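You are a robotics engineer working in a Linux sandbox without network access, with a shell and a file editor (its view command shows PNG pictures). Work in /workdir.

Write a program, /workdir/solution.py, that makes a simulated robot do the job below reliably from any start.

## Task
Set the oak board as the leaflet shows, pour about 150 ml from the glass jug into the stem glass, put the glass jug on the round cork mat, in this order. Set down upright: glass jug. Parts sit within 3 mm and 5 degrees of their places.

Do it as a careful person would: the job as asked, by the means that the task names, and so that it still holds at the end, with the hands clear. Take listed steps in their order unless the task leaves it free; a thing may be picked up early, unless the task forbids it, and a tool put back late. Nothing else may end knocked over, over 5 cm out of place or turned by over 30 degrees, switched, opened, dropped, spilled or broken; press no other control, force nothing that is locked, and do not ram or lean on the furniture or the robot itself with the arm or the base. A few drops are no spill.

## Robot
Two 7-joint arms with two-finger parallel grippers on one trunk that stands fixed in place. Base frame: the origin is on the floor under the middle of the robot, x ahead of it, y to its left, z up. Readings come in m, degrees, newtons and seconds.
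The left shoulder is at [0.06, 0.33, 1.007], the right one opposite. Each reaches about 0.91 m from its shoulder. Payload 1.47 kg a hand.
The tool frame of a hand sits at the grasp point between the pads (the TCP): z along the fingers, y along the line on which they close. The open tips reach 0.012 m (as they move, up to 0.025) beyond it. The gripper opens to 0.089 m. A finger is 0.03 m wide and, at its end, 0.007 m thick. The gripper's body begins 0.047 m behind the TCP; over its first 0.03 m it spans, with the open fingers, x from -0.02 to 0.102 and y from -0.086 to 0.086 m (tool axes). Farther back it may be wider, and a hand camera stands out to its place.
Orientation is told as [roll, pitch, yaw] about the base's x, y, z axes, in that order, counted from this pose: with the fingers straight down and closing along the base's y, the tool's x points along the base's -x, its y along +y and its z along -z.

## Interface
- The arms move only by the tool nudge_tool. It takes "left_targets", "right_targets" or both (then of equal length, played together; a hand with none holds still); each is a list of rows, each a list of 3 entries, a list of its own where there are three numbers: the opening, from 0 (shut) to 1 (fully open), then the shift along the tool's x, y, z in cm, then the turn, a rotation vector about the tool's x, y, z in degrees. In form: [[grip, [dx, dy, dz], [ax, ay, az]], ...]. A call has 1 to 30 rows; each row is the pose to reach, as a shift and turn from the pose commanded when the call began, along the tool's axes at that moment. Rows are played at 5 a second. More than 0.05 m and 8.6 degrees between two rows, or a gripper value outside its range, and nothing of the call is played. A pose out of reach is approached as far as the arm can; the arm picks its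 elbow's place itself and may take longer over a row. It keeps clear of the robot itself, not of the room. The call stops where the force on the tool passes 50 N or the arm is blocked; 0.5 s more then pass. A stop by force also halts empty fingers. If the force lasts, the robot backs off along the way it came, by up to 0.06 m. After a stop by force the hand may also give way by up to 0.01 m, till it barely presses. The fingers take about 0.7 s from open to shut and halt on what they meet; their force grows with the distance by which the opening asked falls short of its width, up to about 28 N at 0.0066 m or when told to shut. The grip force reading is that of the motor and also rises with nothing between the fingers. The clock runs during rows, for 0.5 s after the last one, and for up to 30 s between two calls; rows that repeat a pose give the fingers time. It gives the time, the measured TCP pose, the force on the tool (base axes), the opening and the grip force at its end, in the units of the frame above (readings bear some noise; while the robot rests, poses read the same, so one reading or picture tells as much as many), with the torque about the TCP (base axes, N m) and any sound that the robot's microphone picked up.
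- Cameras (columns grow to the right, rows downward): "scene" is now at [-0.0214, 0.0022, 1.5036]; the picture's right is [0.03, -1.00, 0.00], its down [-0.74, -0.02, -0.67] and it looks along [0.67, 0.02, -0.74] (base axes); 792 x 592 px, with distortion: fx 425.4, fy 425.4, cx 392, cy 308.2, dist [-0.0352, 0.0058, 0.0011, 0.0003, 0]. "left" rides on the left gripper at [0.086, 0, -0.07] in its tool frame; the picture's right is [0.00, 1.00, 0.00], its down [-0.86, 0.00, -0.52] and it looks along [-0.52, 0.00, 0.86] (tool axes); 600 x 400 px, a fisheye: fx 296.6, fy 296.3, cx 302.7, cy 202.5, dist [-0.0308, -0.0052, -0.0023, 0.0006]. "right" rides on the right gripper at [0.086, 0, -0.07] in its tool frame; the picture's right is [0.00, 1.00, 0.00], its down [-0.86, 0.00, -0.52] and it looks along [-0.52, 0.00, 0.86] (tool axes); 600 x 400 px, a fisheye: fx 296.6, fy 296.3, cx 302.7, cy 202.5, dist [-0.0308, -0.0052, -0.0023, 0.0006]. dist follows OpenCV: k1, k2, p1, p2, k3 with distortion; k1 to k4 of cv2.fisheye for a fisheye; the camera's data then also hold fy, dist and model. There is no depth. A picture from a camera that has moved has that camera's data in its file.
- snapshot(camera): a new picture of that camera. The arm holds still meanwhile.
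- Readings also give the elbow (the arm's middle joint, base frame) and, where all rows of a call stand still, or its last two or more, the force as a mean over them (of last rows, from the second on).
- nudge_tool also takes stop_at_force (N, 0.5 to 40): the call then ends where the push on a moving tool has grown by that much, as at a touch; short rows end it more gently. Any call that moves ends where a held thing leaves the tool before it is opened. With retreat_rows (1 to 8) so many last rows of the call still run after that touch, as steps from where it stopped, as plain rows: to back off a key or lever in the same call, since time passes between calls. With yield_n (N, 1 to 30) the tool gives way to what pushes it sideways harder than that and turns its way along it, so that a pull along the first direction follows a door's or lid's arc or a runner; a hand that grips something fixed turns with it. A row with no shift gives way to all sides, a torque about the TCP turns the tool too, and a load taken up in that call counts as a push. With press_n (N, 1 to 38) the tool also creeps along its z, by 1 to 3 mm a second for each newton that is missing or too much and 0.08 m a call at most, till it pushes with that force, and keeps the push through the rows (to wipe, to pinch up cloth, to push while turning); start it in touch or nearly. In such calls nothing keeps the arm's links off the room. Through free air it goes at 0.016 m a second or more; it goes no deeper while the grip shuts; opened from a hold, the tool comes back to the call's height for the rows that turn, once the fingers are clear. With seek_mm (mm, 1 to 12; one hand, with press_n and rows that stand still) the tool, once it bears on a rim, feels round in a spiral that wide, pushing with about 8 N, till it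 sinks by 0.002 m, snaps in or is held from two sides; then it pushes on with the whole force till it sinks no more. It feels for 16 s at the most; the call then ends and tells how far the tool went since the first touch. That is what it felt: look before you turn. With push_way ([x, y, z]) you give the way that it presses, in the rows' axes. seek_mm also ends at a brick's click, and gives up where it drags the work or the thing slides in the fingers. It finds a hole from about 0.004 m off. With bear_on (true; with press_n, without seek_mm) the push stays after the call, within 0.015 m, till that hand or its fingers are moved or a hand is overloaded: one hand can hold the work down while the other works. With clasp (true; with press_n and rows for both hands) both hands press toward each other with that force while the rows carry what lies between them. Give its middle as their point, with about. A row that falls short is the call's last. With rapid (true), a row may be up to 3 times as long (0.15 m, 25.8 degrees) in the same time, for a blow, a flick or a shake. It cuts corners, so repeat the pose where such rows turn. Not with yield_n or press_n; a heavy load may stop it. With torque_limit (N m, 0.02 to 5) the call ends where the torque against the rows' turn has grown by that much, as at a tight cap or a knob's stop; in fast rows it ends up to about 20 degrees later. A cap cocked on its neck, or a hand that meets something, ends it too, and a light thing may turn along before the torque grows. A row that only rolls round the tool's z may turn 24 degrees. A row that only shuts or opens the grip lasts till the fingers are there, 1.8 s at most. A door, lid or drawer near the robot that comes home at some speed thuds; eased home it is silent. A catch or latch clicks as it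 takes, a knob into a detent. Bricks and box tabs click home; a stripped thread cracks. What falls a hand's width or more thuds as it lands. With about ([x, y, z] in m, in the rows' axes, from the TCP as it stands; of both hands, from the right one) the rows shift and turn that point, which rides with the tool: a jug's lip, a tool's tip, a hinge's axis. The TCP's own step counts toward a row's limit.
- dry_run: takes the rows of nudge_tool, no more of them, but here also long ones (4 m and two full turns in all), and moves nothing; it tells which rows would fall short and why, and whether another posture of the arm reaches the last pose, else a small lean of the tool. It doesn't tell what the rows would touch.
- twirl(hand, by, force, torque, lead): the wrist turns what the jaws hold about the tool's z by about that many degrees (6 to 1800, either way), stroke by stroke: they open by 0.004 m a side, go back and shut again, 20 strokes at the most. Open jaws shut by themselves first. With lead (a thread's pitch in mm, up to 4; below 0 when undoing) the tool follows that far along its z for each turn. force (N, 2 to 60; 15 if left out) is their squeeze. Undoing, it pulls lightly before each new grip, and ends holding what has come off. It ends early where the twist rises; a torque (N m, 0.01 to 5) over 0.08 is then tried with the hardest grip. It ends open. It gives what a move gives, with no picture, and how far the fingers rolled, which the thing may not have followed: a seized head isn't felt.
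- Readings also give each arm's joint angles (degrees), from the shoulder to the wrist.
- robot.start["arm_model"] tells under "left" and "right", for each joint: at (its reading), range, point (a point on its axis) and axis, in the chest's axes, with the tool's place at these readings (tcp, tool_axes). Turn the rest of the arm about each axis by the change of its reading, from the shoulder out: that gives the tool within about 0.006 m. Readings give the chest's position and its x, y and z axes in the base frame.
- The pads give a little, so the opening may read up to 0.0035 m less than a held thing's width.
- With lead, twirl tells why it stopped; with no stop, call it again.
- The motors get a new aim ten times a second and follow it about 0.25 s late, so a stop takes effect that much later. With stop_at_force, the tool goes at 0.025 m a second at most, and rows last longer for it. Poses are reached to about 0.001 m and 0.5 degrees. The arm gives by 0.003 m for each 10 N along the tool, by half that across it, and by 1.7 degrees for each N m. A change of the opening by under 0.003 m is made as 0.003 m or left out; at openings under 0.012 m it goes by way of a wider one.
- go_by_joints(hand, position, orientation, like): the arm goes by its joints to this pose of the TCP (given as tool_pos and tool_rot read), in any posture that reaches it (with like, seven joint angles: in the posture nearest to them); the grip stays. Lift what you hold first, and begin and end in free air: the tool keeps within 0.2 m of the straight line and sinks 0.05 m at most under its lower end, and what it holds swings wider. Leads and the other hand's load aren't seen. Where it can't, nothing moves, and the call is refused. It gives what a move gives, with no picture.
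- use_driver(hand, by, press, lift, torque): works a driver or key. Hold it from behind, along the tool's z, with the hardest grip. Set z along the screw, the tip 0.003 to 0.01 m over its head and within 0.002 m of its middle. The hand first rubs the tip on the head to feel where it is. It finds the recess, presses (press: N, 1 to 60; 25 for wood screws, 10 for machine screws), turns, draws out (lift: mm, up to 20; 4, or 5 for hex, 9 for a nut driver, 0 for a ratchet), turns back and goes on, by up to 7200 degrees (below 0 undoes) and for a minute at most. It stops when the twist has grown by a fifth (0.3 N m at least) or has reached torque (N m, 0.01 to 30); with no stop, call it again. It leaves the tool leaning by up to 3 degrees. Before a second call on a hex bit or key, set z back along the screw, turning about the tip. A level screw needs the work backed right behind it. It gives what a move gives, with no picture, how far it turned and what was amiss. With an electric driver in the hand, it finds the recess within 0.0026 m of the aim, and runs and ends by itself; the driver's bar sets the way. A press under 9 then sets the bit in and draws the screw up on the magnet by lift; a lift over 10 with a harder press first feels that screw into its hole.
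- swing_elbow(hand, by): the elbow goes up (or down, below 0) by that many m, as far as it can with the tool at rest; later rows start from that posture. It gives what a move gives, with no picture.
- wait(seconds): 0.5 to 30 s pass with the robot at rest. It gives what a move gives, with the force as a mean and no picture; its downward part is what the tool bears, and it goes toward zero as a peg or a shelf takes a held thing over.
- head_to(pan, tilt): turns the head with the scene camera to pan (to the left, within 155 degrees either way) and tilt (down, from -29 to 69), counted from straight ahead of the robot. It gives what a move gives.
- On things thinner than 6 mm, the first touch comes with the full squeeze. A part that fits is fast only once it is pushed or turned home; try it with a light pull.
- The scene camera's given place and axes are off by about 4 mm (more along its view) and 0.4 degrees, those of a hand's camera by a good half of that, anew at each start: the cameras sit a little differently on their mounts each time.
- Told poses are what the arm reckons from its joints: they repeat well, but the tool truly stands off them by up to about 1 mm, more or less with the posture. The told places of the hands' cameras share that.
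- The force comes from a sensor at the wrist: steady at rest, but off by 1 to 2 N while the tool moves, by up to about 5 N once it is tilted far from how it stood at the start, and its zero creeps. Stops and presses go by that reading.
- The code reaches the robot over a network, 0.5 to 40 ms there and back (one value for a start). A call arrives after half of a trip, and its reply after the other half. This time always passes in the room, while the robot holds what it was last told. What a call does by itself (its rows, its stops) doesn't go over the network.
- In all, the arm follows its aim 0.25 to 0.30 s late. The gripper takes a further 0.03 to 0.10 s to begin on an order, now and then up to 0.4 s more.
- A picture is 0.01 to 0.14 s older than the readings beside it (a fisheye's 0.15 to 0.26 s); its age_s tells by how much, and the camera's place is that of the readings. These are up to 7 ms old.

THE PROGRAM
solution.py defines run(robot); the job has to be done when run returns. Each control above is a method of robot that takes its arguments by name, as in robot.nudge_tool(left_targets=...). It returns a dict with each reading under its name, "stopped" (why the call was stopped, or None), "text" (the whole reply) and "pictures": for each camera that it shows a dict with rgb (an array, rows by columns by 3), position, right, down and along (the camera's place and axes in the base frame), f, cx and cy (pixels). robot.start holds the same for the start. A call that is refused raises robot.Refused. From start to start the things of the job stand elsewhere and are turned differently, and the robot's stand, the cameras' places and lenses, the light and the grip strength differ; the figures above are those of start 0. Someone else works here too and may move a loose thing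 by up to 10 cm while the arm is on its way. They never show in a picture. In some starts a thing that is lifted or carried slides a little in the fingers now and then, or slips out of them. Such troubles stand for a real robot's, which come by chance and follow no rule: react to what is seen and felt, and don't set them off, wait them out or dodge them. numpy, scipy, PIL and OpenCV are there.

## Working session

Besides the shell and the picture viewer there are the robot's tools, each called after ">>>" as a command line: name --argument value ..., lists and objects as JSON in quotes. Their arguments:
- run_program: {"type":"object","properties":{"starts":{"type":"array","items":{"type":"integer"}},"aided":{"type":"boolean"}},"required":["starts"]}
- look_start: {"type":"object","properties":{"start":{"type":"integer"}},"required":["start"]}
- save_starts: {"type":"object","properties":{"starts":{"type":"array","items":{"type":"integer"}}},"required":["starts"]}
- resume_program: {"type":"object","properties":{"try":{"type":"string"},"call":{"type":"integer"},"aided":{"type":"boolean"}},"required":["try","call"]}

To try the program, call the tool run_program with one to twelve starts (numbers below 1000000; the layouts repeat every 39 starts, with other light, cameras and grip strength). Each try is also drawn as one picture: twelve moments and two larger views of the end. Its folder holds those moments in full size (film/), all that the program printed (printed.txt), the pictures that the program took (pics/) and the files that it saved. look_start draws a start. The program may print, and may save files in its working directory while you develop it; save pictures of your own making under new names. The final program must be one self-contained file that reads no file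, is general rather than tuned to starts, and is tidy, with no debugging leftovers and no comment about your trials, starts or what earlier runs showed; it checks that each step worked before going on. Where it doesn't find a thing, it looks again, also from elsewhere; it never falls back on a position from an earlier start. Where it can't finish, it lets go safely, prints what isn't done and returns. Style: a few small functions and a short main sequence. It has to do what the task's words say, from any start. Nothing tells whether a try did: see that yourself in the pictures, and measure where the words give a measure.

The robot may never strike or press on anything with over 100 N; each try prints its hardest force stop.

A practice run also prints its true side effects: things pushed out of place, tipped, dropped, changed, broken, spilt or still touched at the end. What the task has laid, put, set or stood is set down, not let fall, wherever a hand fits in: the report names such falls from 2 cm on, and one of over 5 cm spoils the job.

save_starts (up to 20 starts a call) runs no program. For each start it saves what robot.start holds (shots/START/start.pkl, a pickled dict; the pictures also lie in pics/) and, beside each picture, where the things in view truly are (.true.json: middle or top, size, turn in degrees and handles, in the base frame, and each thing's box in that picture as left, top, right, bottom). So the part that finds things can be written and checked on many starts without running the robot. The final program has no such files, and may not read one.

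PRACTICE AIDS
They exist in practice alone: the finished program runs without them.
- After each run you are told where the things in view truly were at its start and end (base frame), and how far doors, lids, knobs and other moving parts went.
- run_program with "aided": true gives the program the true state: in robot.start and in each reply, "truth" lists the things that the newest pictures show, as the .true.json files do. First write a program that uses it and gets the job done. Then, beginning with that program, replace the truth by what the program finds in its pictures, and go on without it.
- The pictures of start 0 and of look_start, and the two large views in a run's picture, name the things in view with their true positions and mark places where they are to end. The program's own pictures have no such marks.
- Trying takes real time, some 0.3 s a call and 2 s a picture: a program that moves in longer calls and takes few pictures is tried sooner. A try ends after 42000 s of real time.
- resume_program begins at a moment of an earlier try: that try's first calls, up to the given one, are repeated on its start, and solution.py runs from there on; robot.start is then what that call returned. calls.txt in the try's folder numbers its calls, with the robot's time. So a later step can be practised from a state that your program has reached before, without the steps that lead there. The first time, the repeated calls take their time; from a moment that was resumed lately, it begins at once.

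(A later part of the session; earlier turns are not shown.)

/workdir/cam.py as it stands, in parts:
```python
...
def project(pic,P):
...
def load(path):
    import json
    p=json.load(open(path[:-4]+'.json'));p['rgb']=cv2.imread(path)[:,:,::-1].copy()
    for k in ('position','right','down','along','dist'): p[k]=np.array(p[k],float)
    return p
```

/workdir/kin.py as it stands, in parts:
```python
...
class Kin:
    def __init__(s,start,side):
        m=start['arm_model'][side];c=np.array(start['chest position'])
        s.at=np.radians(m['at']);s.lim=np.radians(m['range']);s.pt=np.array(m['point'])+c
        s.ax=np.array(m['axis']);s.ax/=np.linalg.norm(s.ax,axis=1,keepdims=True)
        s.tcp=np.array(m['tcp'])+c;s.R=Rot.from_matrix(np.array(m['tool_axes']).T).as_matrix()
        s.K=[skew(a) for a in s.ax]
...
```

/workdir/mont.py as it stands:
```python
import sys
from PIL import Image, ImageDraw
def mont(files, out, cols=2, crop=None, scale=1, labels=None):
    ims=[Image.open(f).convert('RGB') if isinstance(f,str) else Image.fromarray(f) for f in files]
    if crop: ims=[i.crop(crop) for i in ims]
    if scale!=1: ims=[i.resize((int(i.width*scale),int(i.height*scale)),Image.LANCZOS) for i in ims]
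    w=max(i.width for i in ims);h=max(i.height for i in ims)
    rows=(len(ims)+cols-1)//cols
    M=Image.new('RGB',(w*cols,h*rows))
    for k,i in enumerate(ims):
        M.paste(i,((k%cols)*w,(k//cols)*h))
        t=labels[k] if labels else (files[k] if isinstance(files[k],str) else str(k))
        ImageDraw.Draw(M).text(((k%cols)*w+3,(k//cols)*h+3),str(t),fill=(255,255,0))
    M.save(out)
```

View /workdir/v/a.png

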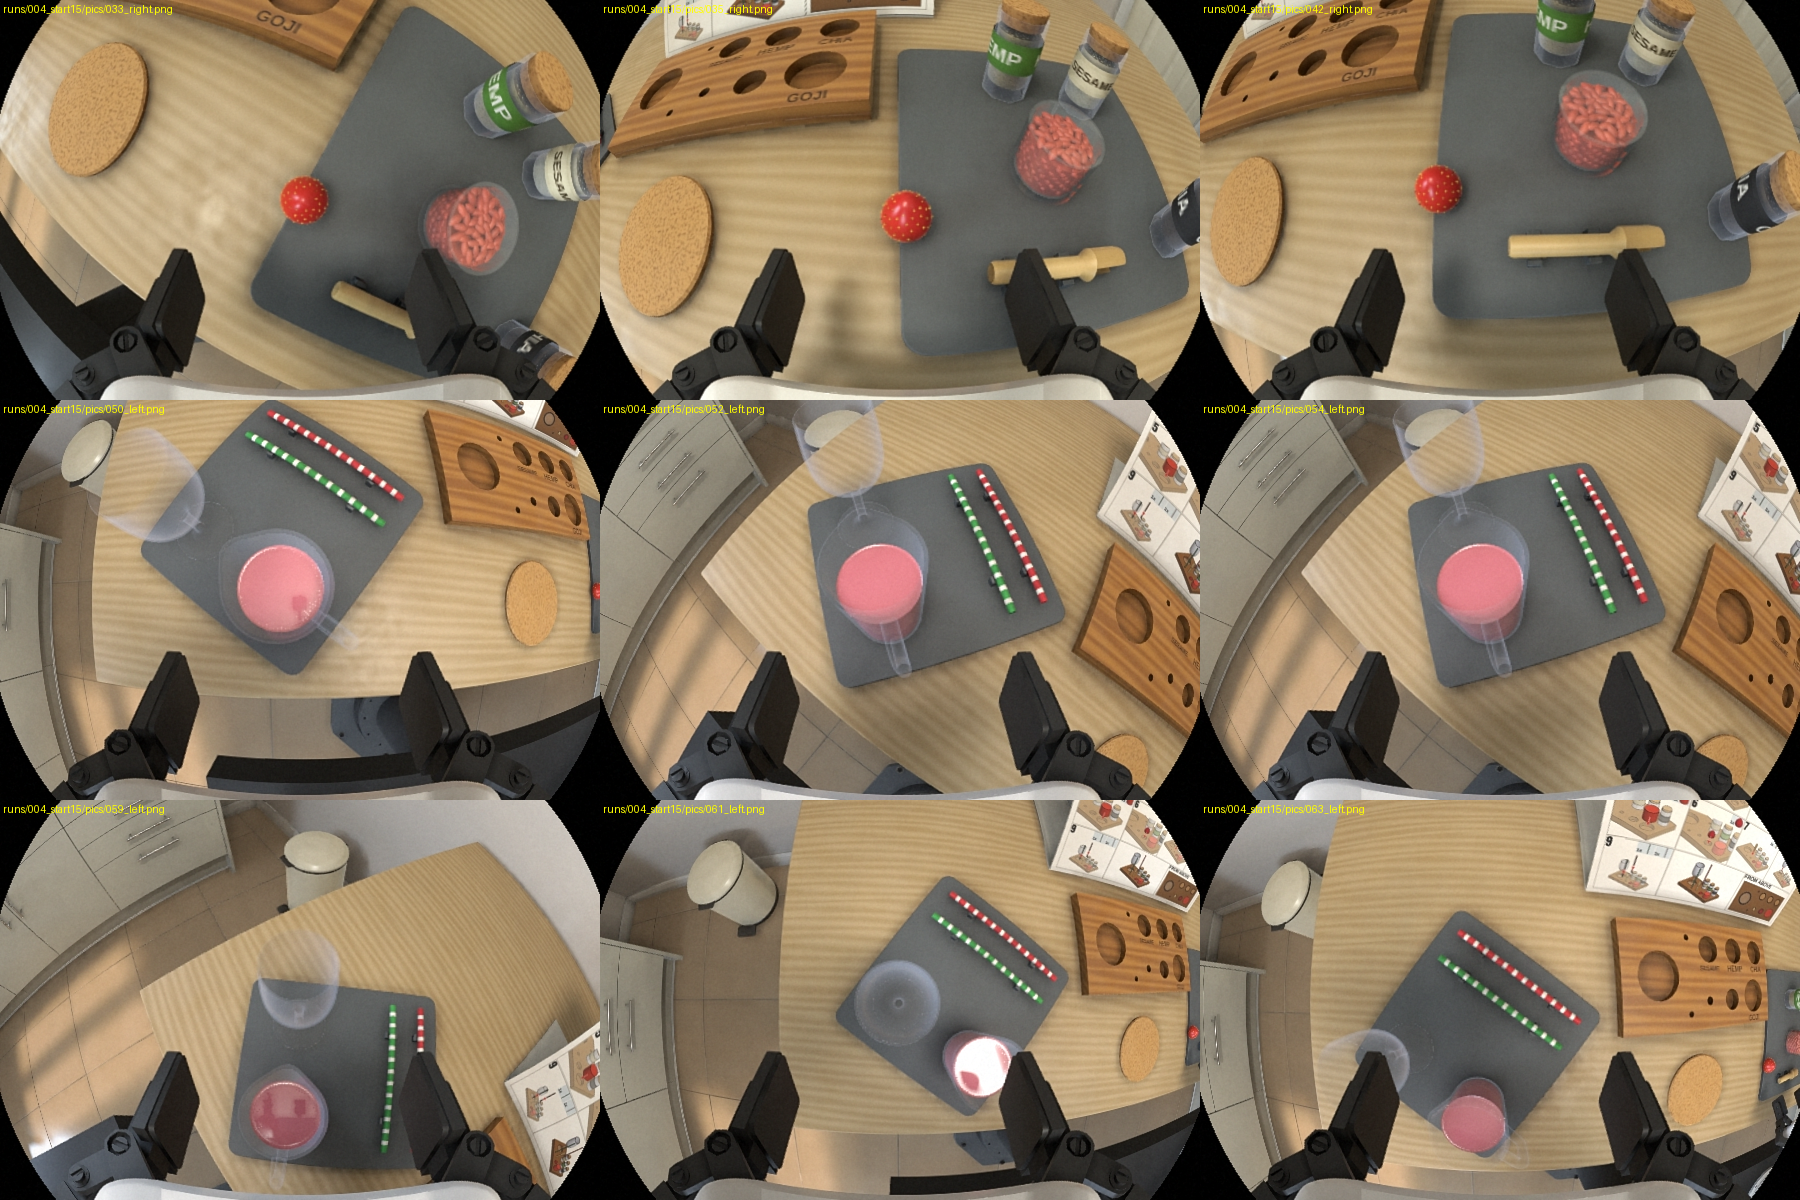

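```bash
cd /workdir; mkdir -p src; cat > src/10_geometry.py <<'E'
"""Set the smoothie board as its leaflet shows, pour 150 ml, put the jug on the cork mat.

Lengths are in metres. A pose is a 4 x 4 matrix in the base frame; most helpers take stacks of them.
"""
from collections import namedtuple

import cv2
import numpy as np
from numpy.linalg import inv, norm
from scipy.optimize import least_squares
from scipy.spatial import cKDTree
from scipy.spatial.transform import Rotation


class Trouble(Exception):
    """A step did not work; the message tells what was seen or felt."""


# ---------------------------------------------------------------- geometry

def pose(rotvec=(0, 0, 0), place=(0, 0, 0)):
    rotvec, place = np.broadcast_arrays(np.asarray(rotvec, float), np.asarray(place, float))
    out = np.zeros(place.shape[:-1] + (4, 4))
    out[..., :3, :3] = Rotation.from_rotvec(rotvec.reshape(-1, 3).copy()).as_matrix().reshape(place.shape + (3,))
    out[..., :3, 3], out[..., 3, 3] = place, 1
    return out


def shift(x=0.0, y=0.0, z=0.0):
    return pose(place=np.stack(np.broadcast_arrays(x, y, z), -1))


def turn(axis, degrees):
    return pose(np.radians(degrees)[..., None] * np.eye(3)["xyz".index(axis)])


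def rotvec_of(poses):
    return Rotation.from_matrix(poses[..., :3, :3].reshape(-1, 3, 3)).as_rotvec().reshape(poses.shape[:-2] + (3,))


def carry(poses, points):
    """Points given in the frames of poses, told in the outer frame."""
    return points @ np.swapaxes(poses[..., :3, :3], -1, -2) + poses[..., None, :3, 3]


def unit(v):
    return v / (norm(v, axis=-1, keepdims=True) + 1e-12)


def grid(*ranges):
    return [g.ravel() for g in np.meshgrid(*ranges, indexing="ij")]


def apart(a, b):
    """Distance and angle (degrees) between poses."""
    return norm(a[..., :3, 3] - b[..., :3, 3], axis=-1), np.degrees(norm(rotvec_of(inv(a) @ b), axis=-1))


def steps(corners, length=0.02, angle=6.0):
    """Poses along straight legs through the corners, without the first corner."""
    out = []
    for a, b in zip(corners, corners[1:]):
        far, wide = apart(a, b)
        count = int(max(np.max(far) / length, np.max(wide) / angle)) + 1
        twist, way = rotvec_of(inv(a) @ b), b[..., :3, 3] - a[..., :3, 3]
        out += [pose(place=way * t) @ a @ pose(twist * t) for t in np.arange(1, count + 1) / count]
    return np.array(out)


def hand_turn(heading, pitch, flip=0):
    """Fingers toward the heading and pitched down; the camera is on top, or below with flip 180."""
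    return turn("z", heading) @ turn("y", np.add(pitch, 90)) @ turn("z", np.add(flip, 180))


Solid = namedtuple("Solid", "pose half")


def distance(solid, points):
    """Signed distance to a box (three half sizes) or a cylinder (radius, half height)."""
    local = (points - solid.pose[:3, 3]) @ solid.pose[:3, :3]
    if len(solid.half) == 2:
        local = np.stack([np.hypot(local[..., 0], local[..., 1]), local[..., 2]], -1)
    out = np.abs(local) - solid.half
    return norm(np.maximum(out, 0), axis=-1) + np.minimum(out.max(-1), 0)


def clearance(solids, balls, enough=0.05):
    """Least gap between the solids and each set of balls (x, y, z, radius), counted up to enough."""
    flat = balls.reshape(-1, 4)
    gap = np.full(len(flat), enough)
    for solid in solids:
        offset = flat[:, :3] - solid.pose[:3, 3]
        near = np.einsum("ij,ij->i", offset, offset) < (norm(solid.half) + flat[:, 3] + enough) ** 2
        gap[near] = np.minimum(gap[near], distance(solid, flat[near, :3]) - flat[near, 3])
    return gap.reshape(balls.shape[:-1]).min(-1)


def carry_balls(poses, balls):
    centres = carry(poses, balls[:, :3])
    return np.concatenate([centres, np.broadcast_to(balls[:, 3:], centres.shape[:-1] + (1,))], -1)

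E
cat > src/30_arm.py <<'E'

# ---------------------------------------------------------------- the arms

FULL_OPENING = 0.089
PAD_WIDTH = 0.03
LENS = shift(0.086, 0, -0.07) @ turn("y", -31.13) @ turn("z", 90)
EASY_JOINTS = np.radians([[-70, 110], [-60, 95], [-50, 50], [25, 160], [-130, 130], [-80, 165], [0, 0]])
TRUNK = [Solid(shift(-0.1, 0, 1.1), (0.09, 0.5)), Solid(shift(-0.04, 0, 1.5), (0.1, 0.08)),
         Solid(shift(0.06, 0.33, 0.9), (0.085, 0.18)), Solid(shift(0.06, -0.33, 0.9), (0.085, 0.18))]


def tip_reach(opening):
    """How far the fingertips stand beyond the TCP; they swing on links 55 mm long."""
    return np.sqrt(0.055 ** 2 - (opening / 2 - 0.009) ** 2) - 0.03


def hand_balls(opening):
    """Balls that fill the fingers, their links, the body, the camera and the flange, in the tool frame."""
    y, z = opening / 2, tip_reach(opening)
    half = [(x, y + r, z - back, r) for back, r in ((0.0035, 0.0035), (0.012, 0.004), (0.022, 0.005), (0.034, 0.006))
            for x in (r - 0.016, 0, 0.016 - r)]
    half += [(0, y + 0.016, z - 0.048, 0.015), (0, y + 0.028, z - 0.066, 0.015), (0, y / 2 + 0.045, -0.085, 0.018),
             (0, 0.03, -0.07, 0.023), (0, 0.025, -0.1, 0.032)]
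    middle = [(0, 0, -0.07, 0.023), (0.09, 0, -0.086, 0.026), (0.055, 0, -0.105, 0.016),
              (0, 0, -0.14, 0.05), (0, 0, -0.2, 0.05), (0, 0, -0.25, 0.055)]
    return np.vstack([half, np.multiply(half, (1, -1, 1, 1)), middle])


class Chain:
    """Kinematics of one arm, for stacks of joint angles (radians)."""

    def __init__(self, start, side):
        model = start["arm_model"][side]
        self.chest = pose(Rotation.from_matrix(np.transpose(start["chest axes"])).as_rotvec(), start["chest position"])
        self.zero, self.limits = np.radians(model["at"]), np.radians(model["range"])
        self.points, self.axes = np.array(model["point"]), unit(np.array(model["axis"]))
        self.tool = pose(Rotation.from_matrix(np.transpose(model["tool_axes"])).as_rotvec(), model["tcp"])
        self.samples = np.random.default_rng(0).uniform(*EASY_JOINTS.T, (40000, 7))
        self.index = cKDTree(self.key(self.forward(self.samples)[0]))

    @staticmethod
    def key(tools):
        return np.concatenate([tools[..., :3, 3] - 0.25 * tools[..., :3, 2], 0.2 * tools[..., :3, 2]], -1)

    def forward(self, q):
        """The tool's pose, and each joint's point and axis."""
        rot, origin = np.broadcast_to(self.chest[:3, :3], q.shape[:-1] + (3, 3)), self.chest[:3, 3]
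        points, axes = [], []
        for j, (point, axis) in enumerate(zip(self.points, self.axes)):
            points.append(rot @ point + origin)
            axes.append(rot @ axis)
            angle, cross = (q[..., j] - self.zero[j])[..., None, None], np.cross(np.eye(3), axis)
            rot = rot @ (np.eye(3) + np.sin(angle) * cross + (1 - np.cos(angle)) * (cross @ cross))
            origin = points[-1] - rot @ point
        frame = pose(place=origin)
        frame[..., :3, :3] = rot
        return frame @ self.tool, np.stack(points, -2), np.stack(axes, -2)

    def solve(self, q, goals, rounds=2):
        """The least change of q that reaches the goals, as the controller picks it, and whether it does."""
        for left in range(rounds, -1, -1):
            tools, points, axes = self.forward(q)
            miss = np.concatenate([goals[..., :3, 3] - tools[..., :3, 3], 0.3 * rotvec_of(goals @ inv(tools))], -1)
            if not left:
                return q, norm(miss, axis=-1) < 0.001
            rows = np.concatenate([np.cross(axes, tools[..., None, :3, 3] - points), 0.3 * axes], -1)
            step = (rows @ np.linalg.solve(np.swapaxes(rows, -1, -2) @ rows + 2e-5 * np.eye(6), miss[..., None]))[..., 0]
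            q = q + step / np.maximum(1, np.abs(step).max(-1, keepdims=True) / 0.5)

    def postures(self, goals, count=10):
        """Several postures for each goal, and which of them reach it."""
        q = self.samples[self.index.query(self.key(goals), count)[1]]
        tools, _, axes = self.forward(q)
        goals = goals[..., None, :, :]
        q[..., 6] = np.sum(rotvec_of(goals @ inv(tools)) * axes[..., 6, :], -1)
        q, reached = self.solve(q, goals, 7)
        return (q + np.pi) % (2 * np.pi) - np.pi, reached

    def follow(self, q, path):
        """The postures along a path of tool poses, and whether all of it is reached without a lurch."""
        trail, good = [q], True
        for goal in path:
            q, reached = self.solve(q, goal)
            good = good & reached & (np.abs(q - trail[-1]).max(-1) < 0.35)
            trail.append(q)
        return np.array(trail), good

    def strain(self, q):
        """How awkward a posture is: near a joint's end, stretched, or with the elbow swung far over."""
        room = np.degrees(np.minimum(q - self.limits[:, 0], self.limits[:, 1] - q).min(-1))
        room = np.minimum(room, np.degrees(q[..., 3]) - 24)
        return np.where(room < 4, np.inf, (np.maximum(0, 25 - room) / 18) ** 2 + 0.2 * q[..., 2] ** 2 + 0.05 * q[..., 4] ** 2)

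    def balls(self, q):
        """Balls that fill the upper arm (the first two), the forearm and the wrist."""
        _, points, axes = self.forward(q)
        shoulder, elbow, wrist = points[..., 1, :], points[..., 3, :], points[..., 5, :]
        bend = wrist + axes[..., 4, :] * 0.7 * np.sum((elbow - wrist) * axes[..., 4, :], -1, keepdims=True)
        centres = [(shoulder + points[..., 2, :]) / 2, elbow, bend, (2 * bend + wrist) / 3, (bend + 2 * wrist) / 3, wrist]
        radii = np.broadcast_to([[0.09], [0.095], [0.07], [0.06], [0.075], [0.075]], q.shape[:-1] + (6, 1))
        return np.concatenate([np.stack(centres, -2), radii], -1)

E
cat > dev1.py <<'E'
import pickle
class DArm:
    def __init__(s,robot,side):
        s.robot,s.side,s.chain=robot,side,Chain(robot.start,side); s.read(robot.start); s.aim=s.tool; s.grip=1
    def read(s,r):
        s.r=r
        s.tool=pose((Rotation.from_euler('xyz',r[s.side+'_tool_rot'],degrees=True)).as_rotvec(),r[s.side+'_tool_pos'])@turn('y',180)
        s.q=np.radians(r[s.side+'_joint angles']);s.f=np.array(r[s.side+'_force']);s.w=r[s.side+'_width']
    def gap(s,q):
        t=s.chain.forward(q)[0];b=np.concatenate([s.chain.balls(q),carry_balls(t,hand_balls(0.089))],-2)
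        o=s.other;ob=np.concatenate([o.chain.balls(o.q),carry_balls(o.tool,hand_balls(0.089))],-2)
        return np.minimum(clearance(SOL+[Solid(pose(place=x[:3]),(x[3],x[3])) for x in ob if x[3]>0.01],b),clearance(TRUNK,b[...,2:,:]))
    def go(s,goals,margin=0.01):
        goals=goals.reshape(-1,4,4)
        q,ok=s.chain.postures(goals,16);q=q[ok];q=q[np.isfinite(s.chain.strain(q))]
        if len(q): q=q[s.gap(q)>margin]
        if not len(q): print('no posture');return False
        q=q[np.argmin(s.chain.strain(q)+0.3*np.abs(q-s.q).max(-1))]
        def free(a,b):
            Q=a+(b-a)*np.linspace(0,1,25)[:,None]
            return s.gap(Q).min()>margin*0.8
        route=[q]
        if not free(s.q,q):
            rng=np.random.default_rng(0)
            for k in range(300):
                v=(s.q+q)/2+rng.normal(0,0.15+k*0.003,7)
                if np.isfinite(s.chain.strain(v)) and free(s.q,v) and free(v,q): route=[v,q];break
            else: print('no route');return False
        for v in route:
            T=s.chain.forward(v)[0];t0=s.r['time'];dq=np.degrees(np.abs(v-s.q).max())
            try: r=s.robot.go_by_joints(hand=s.side,position=T[:3,3].tolist(),orientation=Rotation.from_matrix((T@turn('y',180))[:3,:3]).as_euler('xyz',degrees=True).tolist(),like=np.degrees(v).tolist())
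            except s.robot.Refused as e: print('refused',e);return False
            s.read(r);s.aim=T
            print(s.side,'jump',r['time'],'dq %.0f'%dq,'qerr',np.round(np.degrees(s.q-v),1),'err',np.round(apart(s.tool,T),4),r['stopped'])
        return True
    def slide(s,corners,grip=None,hold=0,length=0.02,angle=6,**kw):
        P=steps([s.aim]+list(corners),length,angle);P=np.concatenate([P]+[P[-1:]]*hold)
        if grip is not None: s.grip=grip
        for i in range(0,len(P),30):
            rel=inv(s.aim)@P[i:i+30]
            r=s.robot.nudge_tool(**{s.side+'_targets':[[s.grip,(100*x[:3,3]).tolist(),np.degrees(rotvec_of(x)).tolist()] for x in rel]},**kw)
            s.read(r);s.aim=P[i:i+30][-1]
            if r['stopped']: s.aim=s.tool;break
        return r
    def snap(s,tag=''):
        r=s.robot.snapshot(camera=s.side);p=r['pictures'][s.side]
        SHOTS.append(dict(tag=tag,side=s.side,pic=p,tool=s.tool,w=s.w,other=s.other.tool,ow=s.other.w,truth=r.get('truth')))
        pickle.dump(SHOTS,open('shots.pkl','wb'))
    def view(s,target,dist,headings,elev,tag='',rolls=(0,90,180,270)):
        h,e,r=grid(np.atleast_1d(headings),np.atleast_1d(elev),rolls)
        if s.go(pose(place=target)@hand_turn(h,e,r)@turn('z',90)@shift(z=-dist)@inv(LENS)): s.snap(tag)
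        else: print('failed view',tag,dist,headings,elev)
SHOTS=[];SOL=[]
def setup(robot):
    L,R=DArm(robot,'left'),DArm(robot,'right');L.other,R.other=R,L
    T={x['name']:x for x in robot.start['truth']}
    SOL.append(Solid(shift(0.5,0,0.648),(1,1,0.1)))
    for n,x in T.items():
        if 'centre' not in x or 'straw' in n or 'scoop' in n: continue
        SOL.append(Solid(shift(*x['centre'])@turn('z',x['yaw']),np.array(x['size'])/2))
    b=T['oak board']['centre']
    SOL.append(Solid(shift(b[0]+0.21,b[1],0.88)@turn('y',20),(0.03,0.28,0.16)))
    return L,R,(lambda n:np.array([x for k,x in T.items() if n in k][0]['centre']))
E
cat src/10_geometry.py src/30_arm.py dev1.py > solution.py; cat >> solution.py <<'E'
def run(robot):
    L,R,C=setup(robot)
    L.snap('start');R.snap('start')
    HL,HR=shift(0.35,0.55,1.1)@hand_turn(30,80,np.array([0,180])),shift(0.35,-0.55,1.1)@hand_turn(-30,80,np.array([0,180]))
    R.go(HR);L.go(HL)
    B=C('oak')+[0,0,0.012];ALL=np.arange(0,360,15)
    for a,H,sg in ((L,HL,-1),(R,HR,1)):
        for d,az,el,ro in [(0.3,0,80,(0,)),(0.25,0,75,(180,)),(0.25,sg*60,55,(0,180)),(0.2,sg*100,85,(0,)),(0.2,sg*100,85,(180,)),(0.28,sg*10,40,(0,180))]:
            a.view(B,d,az,el,'board',ro)
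        a.go(H)
    for n,d,az,el in [('strawberry',0.10,ALL,20),('strawberry',0.11,ALL,45),('strawberry',0.14,ALL,90),('scoop',0.12,(0,10,-10),25),('scoop',0.13,(180,170,190),55),('scoop',0.15,ALL,90),('scoop',0.14,(60,90,120),45),('dish',0.13,ALL,25),('hemp',0.14,ALL,10),('sesame',0.14,ALL,10),('chia',0.14,ALL,10)]:
        R.view(C(n),d,az,el,n)
    R.go(HR)
    for n,d,az,el in [('jug',0.25,ALL,90),('jug',0.2,(40,53,65,220,233,245),20),('jug',0.2,ALL,10),('stem',0.22,ALL,10),('stem',0.22,(-30,-60,-90),45),('green',0.2,ALL,60)]:
        L.view(C(n),d,az,el,n)
    for flip in (0,45,90):
        L.go(shift(0.5,0.08,1.05)@hand_turn(-90,90,flip))
        if flip==0: R.view([0.5,0.08,1.11],0.22,90,0,'grip',(0,90,180,270))
        for g in (1,0.5,0.0):
            L.slide([L.aim],g,3);R.snap('grip')
            if flip==0: L.snap('own')
E
```

```text
(no output)
```

>>> run_program --starts '[15]' --aided true

```text
start 15: the program ran to its end; ended at 138 s after 98 calls; force stops 0; side effects: none; picture: runs/005_start15/film.png
truly, at the start (base frame, m): oak board middle [0.569, 0.011, 0.752], turned -87.0 degrees; stem glass middle [0.469, 0.448, 0.833], turned 53.0 degrees; jar of sesame seeds middle [0.525, -0.335, 0.79], turned 147.0 degrees; jar of hemp seeds middle [0.535, -0.263, 0.79], turned -73.0 degrees; jar of chia seeds middle [0.393, -0.388, 0.79], turned 32.0 degrees; covered dish of goji berries middle [0.447, -0.275, 0.77], turned -115.0 degrees; garnish strawberry middle [0.409, -0.179, 0.761], turned 92.0 degrees; wooden seed scoop middle [0.375, -0.268, 0.762], turned 90.0 degrees; red paper straw middle [0.561, 0.303, 0.759], turned 143.0 degrees; green paper straw middle [0.529, 0.327, 0.759], turned 143.0 degrees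; glass jug middle [0.388, 0.341, 0.808], turned 143.0 degrees; round cork mat top [0.388, 0.014, 0.748], turned -75.0 degrees
truly, at the end (base frame, m): oak board middle [0.569, 0.011, 0.752], turned -87.0 degrees; stem glass middle [0.469, 0.448, 0.833], turned 53.0 degrees; jar of sesame seeds middle [0.525, -0.335, 0.79], turned 147.0 degrees; jar of hemp seeds middle [0.535, -0.263, 0.79], turned -73.0 degrees; jar of chia seeds middle [0.393, -0.388, 0.79], turned 32.0 degrees; covered dish of goji berries middle [0.447, -0.275, 0.77], turned -115.0 degrees; garnish strawberry middle [0.401, -0.164, 0.757], turned 110.0 degrees; wooden seed scoop middle [0.375, -0.268, 0.762], turned 91.0 degrees; red paper straw middle [0.561, 0.303, 0.759], turned 143.0 degrees; green paper straw middle [0.529, 0.327, 0.759], turned 143.0 degrees; glass jug middle [0.388, 0.341, 0.808], turned 143.0 degrees; round cork mat top [0.388, 0.014, 0.748], turned -75.0 degrees; round cork mat middle [0.388, 0.014, 0.744], turned -75.0 degrees; serving leaflet middle [0.779, -0.003, 0.873], turned -90.0 degrees; dark grey board middle [0.48, 0.364, 0.749], turned 53.0 degrees
rr [0.0005 0.1044] None
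right jump 67.6 dq 90 qerr [ 13.    0.  -13.2   0.   -0.8   0.2   0.6] err [0.0007 0.2253] None
right jump 69.8 dq 75 qerr [ 0.8 -0.  -0.9 -0.  -0.2 -0.1 -0.2] err [0.0006 0.2022] None
right jump 73.0 dq 120 qerr [-3.   0.   3.2  0.2  0.9 -0.3 -0.6] err [0.0006 0.1972] None
right jump 76.5 dq 131 qerr [-3.  -0.4  2.8  0.4  0.1 -0.7 -0.4] err [2.000e-04 3.717e-01] None
no posture
failed view scoop 0.14 (60, 90, 120) 45
right jump 78.7 dq 60 qerr [ 1.7 -0.1 -2.1 -0.2 -0.8  0.6  0.3] err [0.0008 0.4604] None
right jump 80.6 dq 61 qerr [-0.2 -0.1  0.   0.6 -1.7 -0.2  1.6] err [0.0007 0.2385] None
right jump 82.3 dq 39 qerr [ 0.8 -0.2 -0.8  0.1  0.3  0.4 -0.1] err [0.0003 0.1044] None
right jump 83.7 dq 20 qerr [ 0.3  0.2 -0.4 -0.4  0.3 -0.1 -0.4] err [0.0005 0.283 ] None
right jump 84.9 dq 23 qerr [-0.4 -0.3  0.6  0.5 -0.6  0.1  0.4] err [0.0005 0.2022] None
right jump 87.0 dq 17 qerr [-0.2 -0.1  0.4  0.3 -0.2  0.1  0.4] err [0.0008 0.2046] None
right jump 89.2 dq 28 qerr [ 0.2  0.  -0.1  0.1 -0.2  0.   0.3] err [0.0007 0.2677] None
right jump 92.5 dq 108 qerr [ 0.1  0.  -0.  -0.1  0.3  0.  -0.3] err [0.0009 0.1208] None
right jump 94.9 dq 76 qerr [-0.4 -0.   0.2  0.   0.3 -0.1 -0.1] err [0.0005 0.345 ] None
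left jump 97.1 dq 58 qerr [ 1.3  0.1 -1.2  0.  -0.   0.1  0.4] err [0.0005 0.34  ] None
left jump 98.9 dq 48 qerr [-0.4 -0.2  0.6  0.1 -0.1 -0.1  0.3] err [0.0004 0.2059] None
left jump 100.6 dq 45 qerr [-1.9  0.1  1.8 -0.3 -0.4  0.5  0.3] err [0.0005 0.1688] None
left jump 103.2 dq 86 qerr [ 2.9  0.  -2.8 -0.2  0.1  0.2 -0.1] err [0.0004 0.2119] None
left jump 104.5 dq 16 qerr [ 4.4  0.1 -4.6 -0.3  0.7 -0.3 -0.6] err [0.0009 0.3311] None
left jump 105.7 dq 17 qerr [ 0.1  0.1 -0.  -0.  -0.1  0.1  0.1] err [0.0005 0.1477] None
left jump 107.5 dq 46 qerr [ 3.6 -0.  -3.7  0.2  0.4 -0.2 -0.1] err [0.0004 0.1767] None
left jump 109.2 dq 50 qerr [ 8.8  0.  -8.9 -0.   0.3  0.3 -0.2] err [0.0009 0.2385] None
left jump 110.8 dq 31 qerr [-7.2 -0.   7.2  0.1 -0.3  0.   0.3] err [0.0005 0.2853] None
left jump 111.8 dq 13 qerr [ 5.8 -0.1 -5.6  0.2  0.9 -0.1 -0.6] err [0.0025 0.2202] None
left jump 115.5 dq 136 qerr [-2.1 -0.1  2.3 -0.  -0.2  0.   0.1] err [0.0009 0.1732] None
right jump 117.8 dq 82 qerr [-2.3  0.3  2.2 -0.5 -0.1  0.2  0.3] err [0.0015 0.2753] None
left jump 124.8 dq 45 qerr [-4.   0.3  4.3 -0.3 -0.4  0.3  0. ] err [0.0005 0.245 ] None
left jump 132.1 dq 45 qerr [-5.8  0.4  6.3 -0.4 -0.7  0.4  0.4] err [3.000e-04 3.001e-01] None
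```

```bash
cd /workdir; grep -v "jump" runs/005_start15/printed.txt; grep jump runs/005_start15/printed.txt | head -24 | cut -c1-100; python3 - <<'E'
import pickle
from mont import mont
S=pickle.load(open('runs/005_start15/shots.pkl','rb'))
print([(i,s['tag']) for i,s in enumerate(S)])
for i,s in enumerate(S):
    print(i,[(x['centre'],x['tilt']) for x in s['truth'] if 'strawberry' in x['name']],end=';')
sel=[(i,s) for i,s in enumerate(S) if s['tag'] in ('strawberry','scoop','dish','hemp','sesame','chia')]
mont([s['pic']['rgb'] for i,s in sel],'v/a.png',4,crop=(170,70,430,330),scale=1.7,labels=[f"{i} {s['tag']}" for i,s in sel])
sel=[(i,s) for i,s in enumerate(S) if s['tag'] in ('jug','stem','green')]
mont([s['pic']['rgb'] for i,s in sel],'v/b.png',3,crop=(140,40,460,360),scale=1.7,labels=[f"{i} {s['tag']}" for i,s in sel])
E
```

```text
no posture
failed view scoop 0.14 (60, 90, 120) 45
right jump 1.9 dq 36 qerr [-0.9  0.7  0.1 -0.1  0.8 -0.5 -1.1] err [0.0011 0.3222] None
left jump 4.2 dq 39 qerr [-0.7  1.   0.2 -0.1  0.8 -0.5 -0.6] err [0.0009 0.326 ] None
left jump 8.7 dq 149 qerr [-0.1  0.4  0.2 -0.3 -0.3 -0.4  0. ] err [0.0012 0.169 ] None
left jump 13.2 dq 141 qerr [-0.3 -0.2  0.6  0.3 -0.6 -0.2  0.2] err [0.0009 0.3048] None
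left jump 16.2 dq 113 qerr [-2.3 -0.   2.5 -0.1  0.1 -0.4 -0.2] err [0.0004 0.1197] None
left jump 18.3 dq 64 qerr [-2.  -0.2  2.4 -0.  -1.5 -0.8  0.8] err [0.0006 0.2508] None
left jump 23.7 dq 235 qerr [-0.1  0.   0.1 -0.2 -0.1  0.2  0. ] err [0.0006 0.1268] None
left jump 29.5 dq 257 qerr [-2.5  0.   2.6 -0.   0.4  0.1 -0.2] err [0.001  0.1972] None
left jump 31.5 dq 59 qerr [-1.1  0.4  0.3  0.2  0.9 -0.7 -0.8] err [0.0007 0.3471] None
right jump 35.5 dq 151 qerr [ 0.5 -0.4 -0.7  0.4  0.3  0.5  0.1] err [0.0007 0.2119] None
right jump 39.2 dq 143 qerr [ 0.  -0.6 -0.1  0.8  0.1 -0.6 -0.2] err [0.0004 0.3031] None
right jump 42.2 dq 115 qerr [-2.8 -0.4  2.9  0.   0.2 -0.8 -0.4] err [0.0007 0.2658] None
right jump 44.6 dq 67 qerr [-2.1 -0.2  2.4 -0.1 -1.  -0.4  0.5] err [0.0004 0.2625] None
right jump 50.0 dq 234 qerr [-0.1 -0.2  0.1  0.3  0.1 -0.3  0. ] err [0.0004 0.2532] None
right jump 55.8 dq 254 qerr [-2.4 -0.   2.4  0.  -0.1 -0.   0.1] err [0.0004 0.1221] None
right jump 57.9 dq 58 qerr [-1.   0.6  0.3  0.1  0.7 -0.6 -0.8] err [0.0008 0.1414] None
right jump 61.0 dq 112 qerr [ 2.9  0.1 -2.8  0.   0.6 -0.2 -0.2] err [0.0012 0.0913] None
right jump 62.5 dq 29 qerr [ 2.7 -0.  -2.6  0.1  0.2 -0.1 -0.3] err [0.0007 0.3015] None
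right jump 64.9 dq 75 qerr [ 0.1  0.1 -0.1 -0.1 -0.1 -0.   0.1] err [0.0005 0.1044] None
right jump 67.6 dq 90 qerr [ 13.    0.  -13.2   0.   -0.8   0.2   0.6] err [0.0007 0.2253] None
right jump 69.8 dq 75 qerr [ 0.8 -0.  -0.9 -0.  -0.2 -0.1 -0.2] err [0.0006 0.2022] None
right jump 73.0 dq 120 qerr [-3.   0.   3.2  0.2  0.9 -0.3 -0.6] err [0.0006 0.1972] None
right jump 76.5 dq 131 qerr [-3.  -0.4  2.8  0.4  0.1 -0.7 -0.4] err [2.000e-04 3.717e-01] None
right jump 78.7 dq 60 qerr [ 1.7 -0.1 -2.1 -0.2 -0.8  0.6  0.3] err [0.0008 0.4604] None
[(0, 'start'), (1, 'start'), (2, 'board'), (3, 'board'), (4, 'board'), (5, 'board'), (6, 'board'), (7, 'board'), (8, 'board'), (9, 'board'), (10, 'board'), (11, 'board'), (12, 'board'), (13, 'board'), (14, 'strawberry'), (15, 'strawberry'), (16, 'strawberry'), (17, 'scoop'), (18, 'scoop'), (19, 'scoop'), (20, 'dish'), (21, 'hemp'), (22, 'sesame'), (23, 'chia'), (24, 'jug'), (25, 'jug'), (26, 'jug'), (27, 'stem'), (28, 'stem'), (29, 'green'), (30, 'grip'), (31, 'grip'), (32, 'own'), (33, 'grip'), (34, 'own'), (35, 'grip'), (36, 'own'), (37, 'grip'), (38, 'grip'), (39, 'grip'), (40, 'grip'), (41, 'grip'), (42, 'grip')]
0 [([0.409, -0.179, 0.761], 0)];1 [([0.409, -0.179, 0.761], 0)];2 [([0.409, -0.179, 0.761], 0)];3 [([0.409, -0.179, 0.761], 0)];4 [([0.409, -0.179, 0.761], 0)];5 [([0.409, -0.179, 0.761], 0)];6 [([0.409, -0.179, 0.761], 0)];7 [([0.409, -0.179, 0.761], 0)];8 [([0.409, -0.179, 0.761], 0)];9 [([0.409, -0.179, 0.761], 0)];10 [([0.409, -0.179, 0.761], 0)];11 [([0.409, -0.179, 0.761], 0)];12 [([0.409, -0.179, 0.761], 0)];13 [([0.409, -0.179, 0.761], 0)];14 [([0.409, -0.179, 0.761], 0)];15 [([0.409, -0.179, 0.761], 0)];16 [([0.409, -0.179, 0.761], 0)];17 [([0.401, -0.164, 0.757], 48)];18 [([0.401, -0.164, 0.757], 48)];19 [([0.401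, -0.164, 0.757], 48)];20 [([0.401, -0.164, 0.757], 48)];21 [([0.401, -0.164, 0.757], 48)];22 [([0.401, -0.164, 0.757], 48)];23 [([0.401, -0.164, 0.757], 48)];24 [([0.401, -0.164, 0.757], 48)];25 [([0.401, -0.164, 0.757], 48)];26 [([0.401, -0.164, 0.757], 48)];27 [([0.401, -0.164, 0.757], 48)];28 [([0.401, -0.164, 0.757], 48)];29 [([0.401, -0.164, 0.757], 48)];30 [([0.401, -0.164, 0.757], 48)];31 [([0.401, -0.164, 0.757], 48)];32 [([0.401, -0.164, 0.757], 48)];33 [([0.401, -0.164, 0.757], 48)];34 [([0.401, -0.164, 0.757], 48)];35 [([0.401, -0.164, 0.757], 48)];36 [([0.401, -0.164, 0.757], 48)];37 [([0.401, -0.164, 0.757], 48)];38 [([0.401, -0.164, 0.757], 48)];39 [([0.401, -0.164, 0.757], 48)];40 [([0.401, -0.164, 0.757], 48)];41 [([0.401, -0.164, 0.757], 48)];42 [([0.401, -0.164, 0.757], 48)];
```

View /workdir/v/a.png

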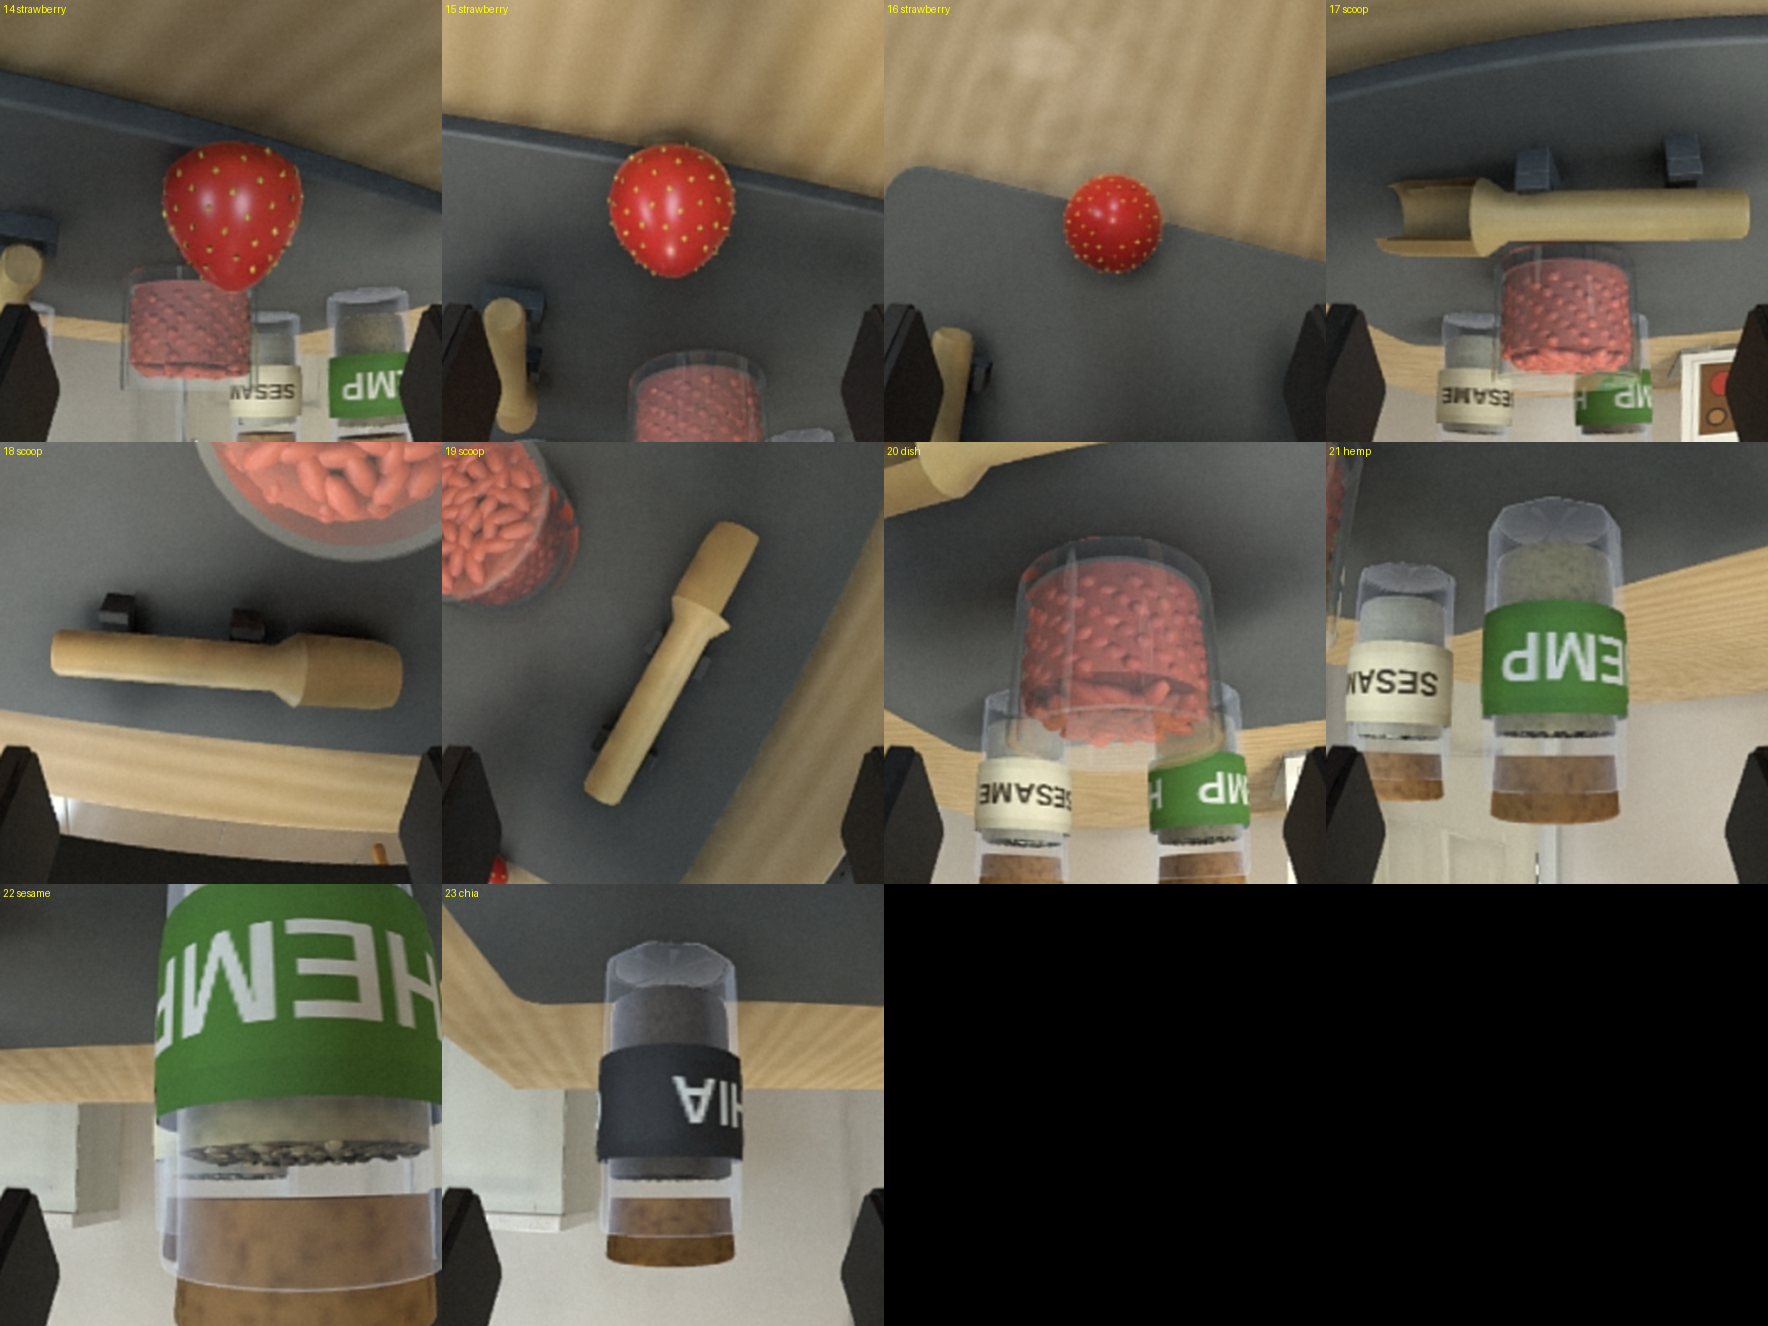

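View /workdir/v/b.png

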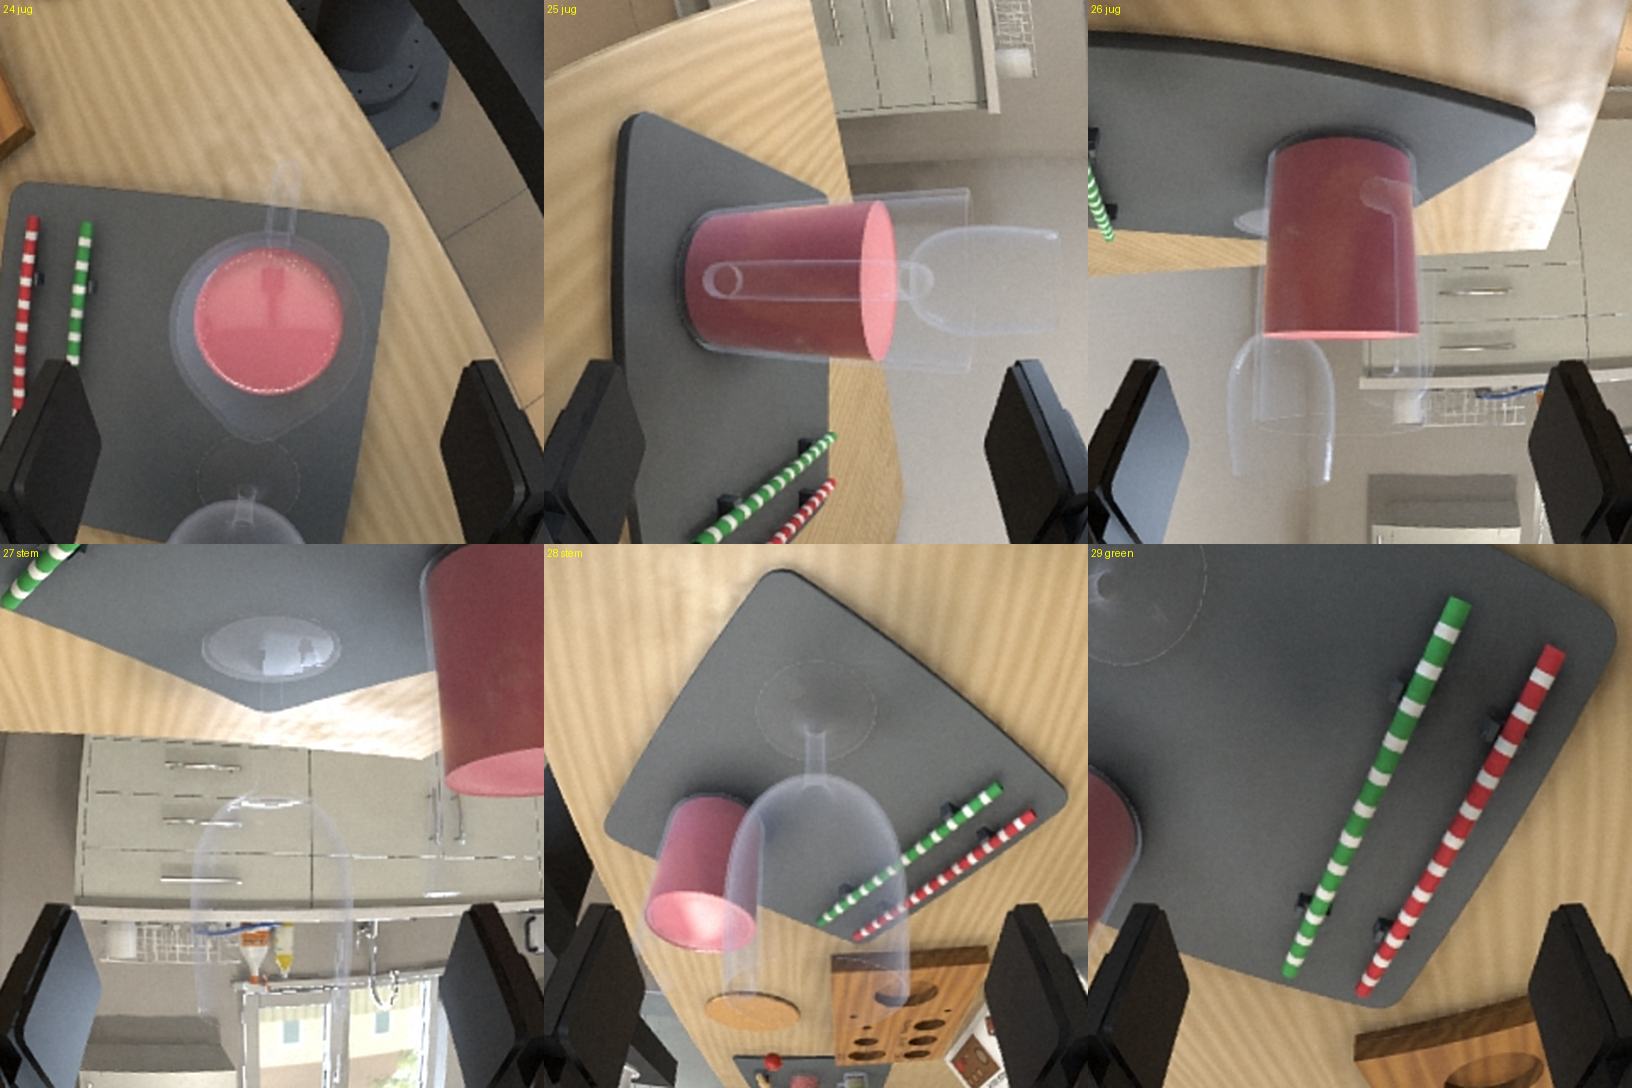

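```bash
cd /workdir
python3 - <<'E'
exec(open('src/10_geometry.py').read());exec(open('src/30_arm.py').read())
import pickle
from mont import mont
from cam import project
S=pickle.load(open('runs/005_start15/shots.pkl','rb'))
ims=[]
for i in (31,33,35,40,41,37):
    s=S[i];im=cv2.resize(s['pic']['rgb'],None,fx=2,fy=2,interpolation=cv2.INTER_CUBIC)
    im=(255*(im/255.)**0.6).astype(np.uint8)
    B=carry_balls(s['other'],hand_balls(s['ow']))
    for b in B:
        uv=project(s['pic'],b[:3])*2+0.5;r=2*296.6*np.arcsin(b[3]/norm(b[:3]-s['pic']['position']))
        cv2.circle(im,tuple(uv.astype(int)),int(r),(0,255,0),1)
    ims.append(im[100:700,250:950])
mont(ims,'v/a.png',3,scale=0.85)
E
```

```text
(no output)
```

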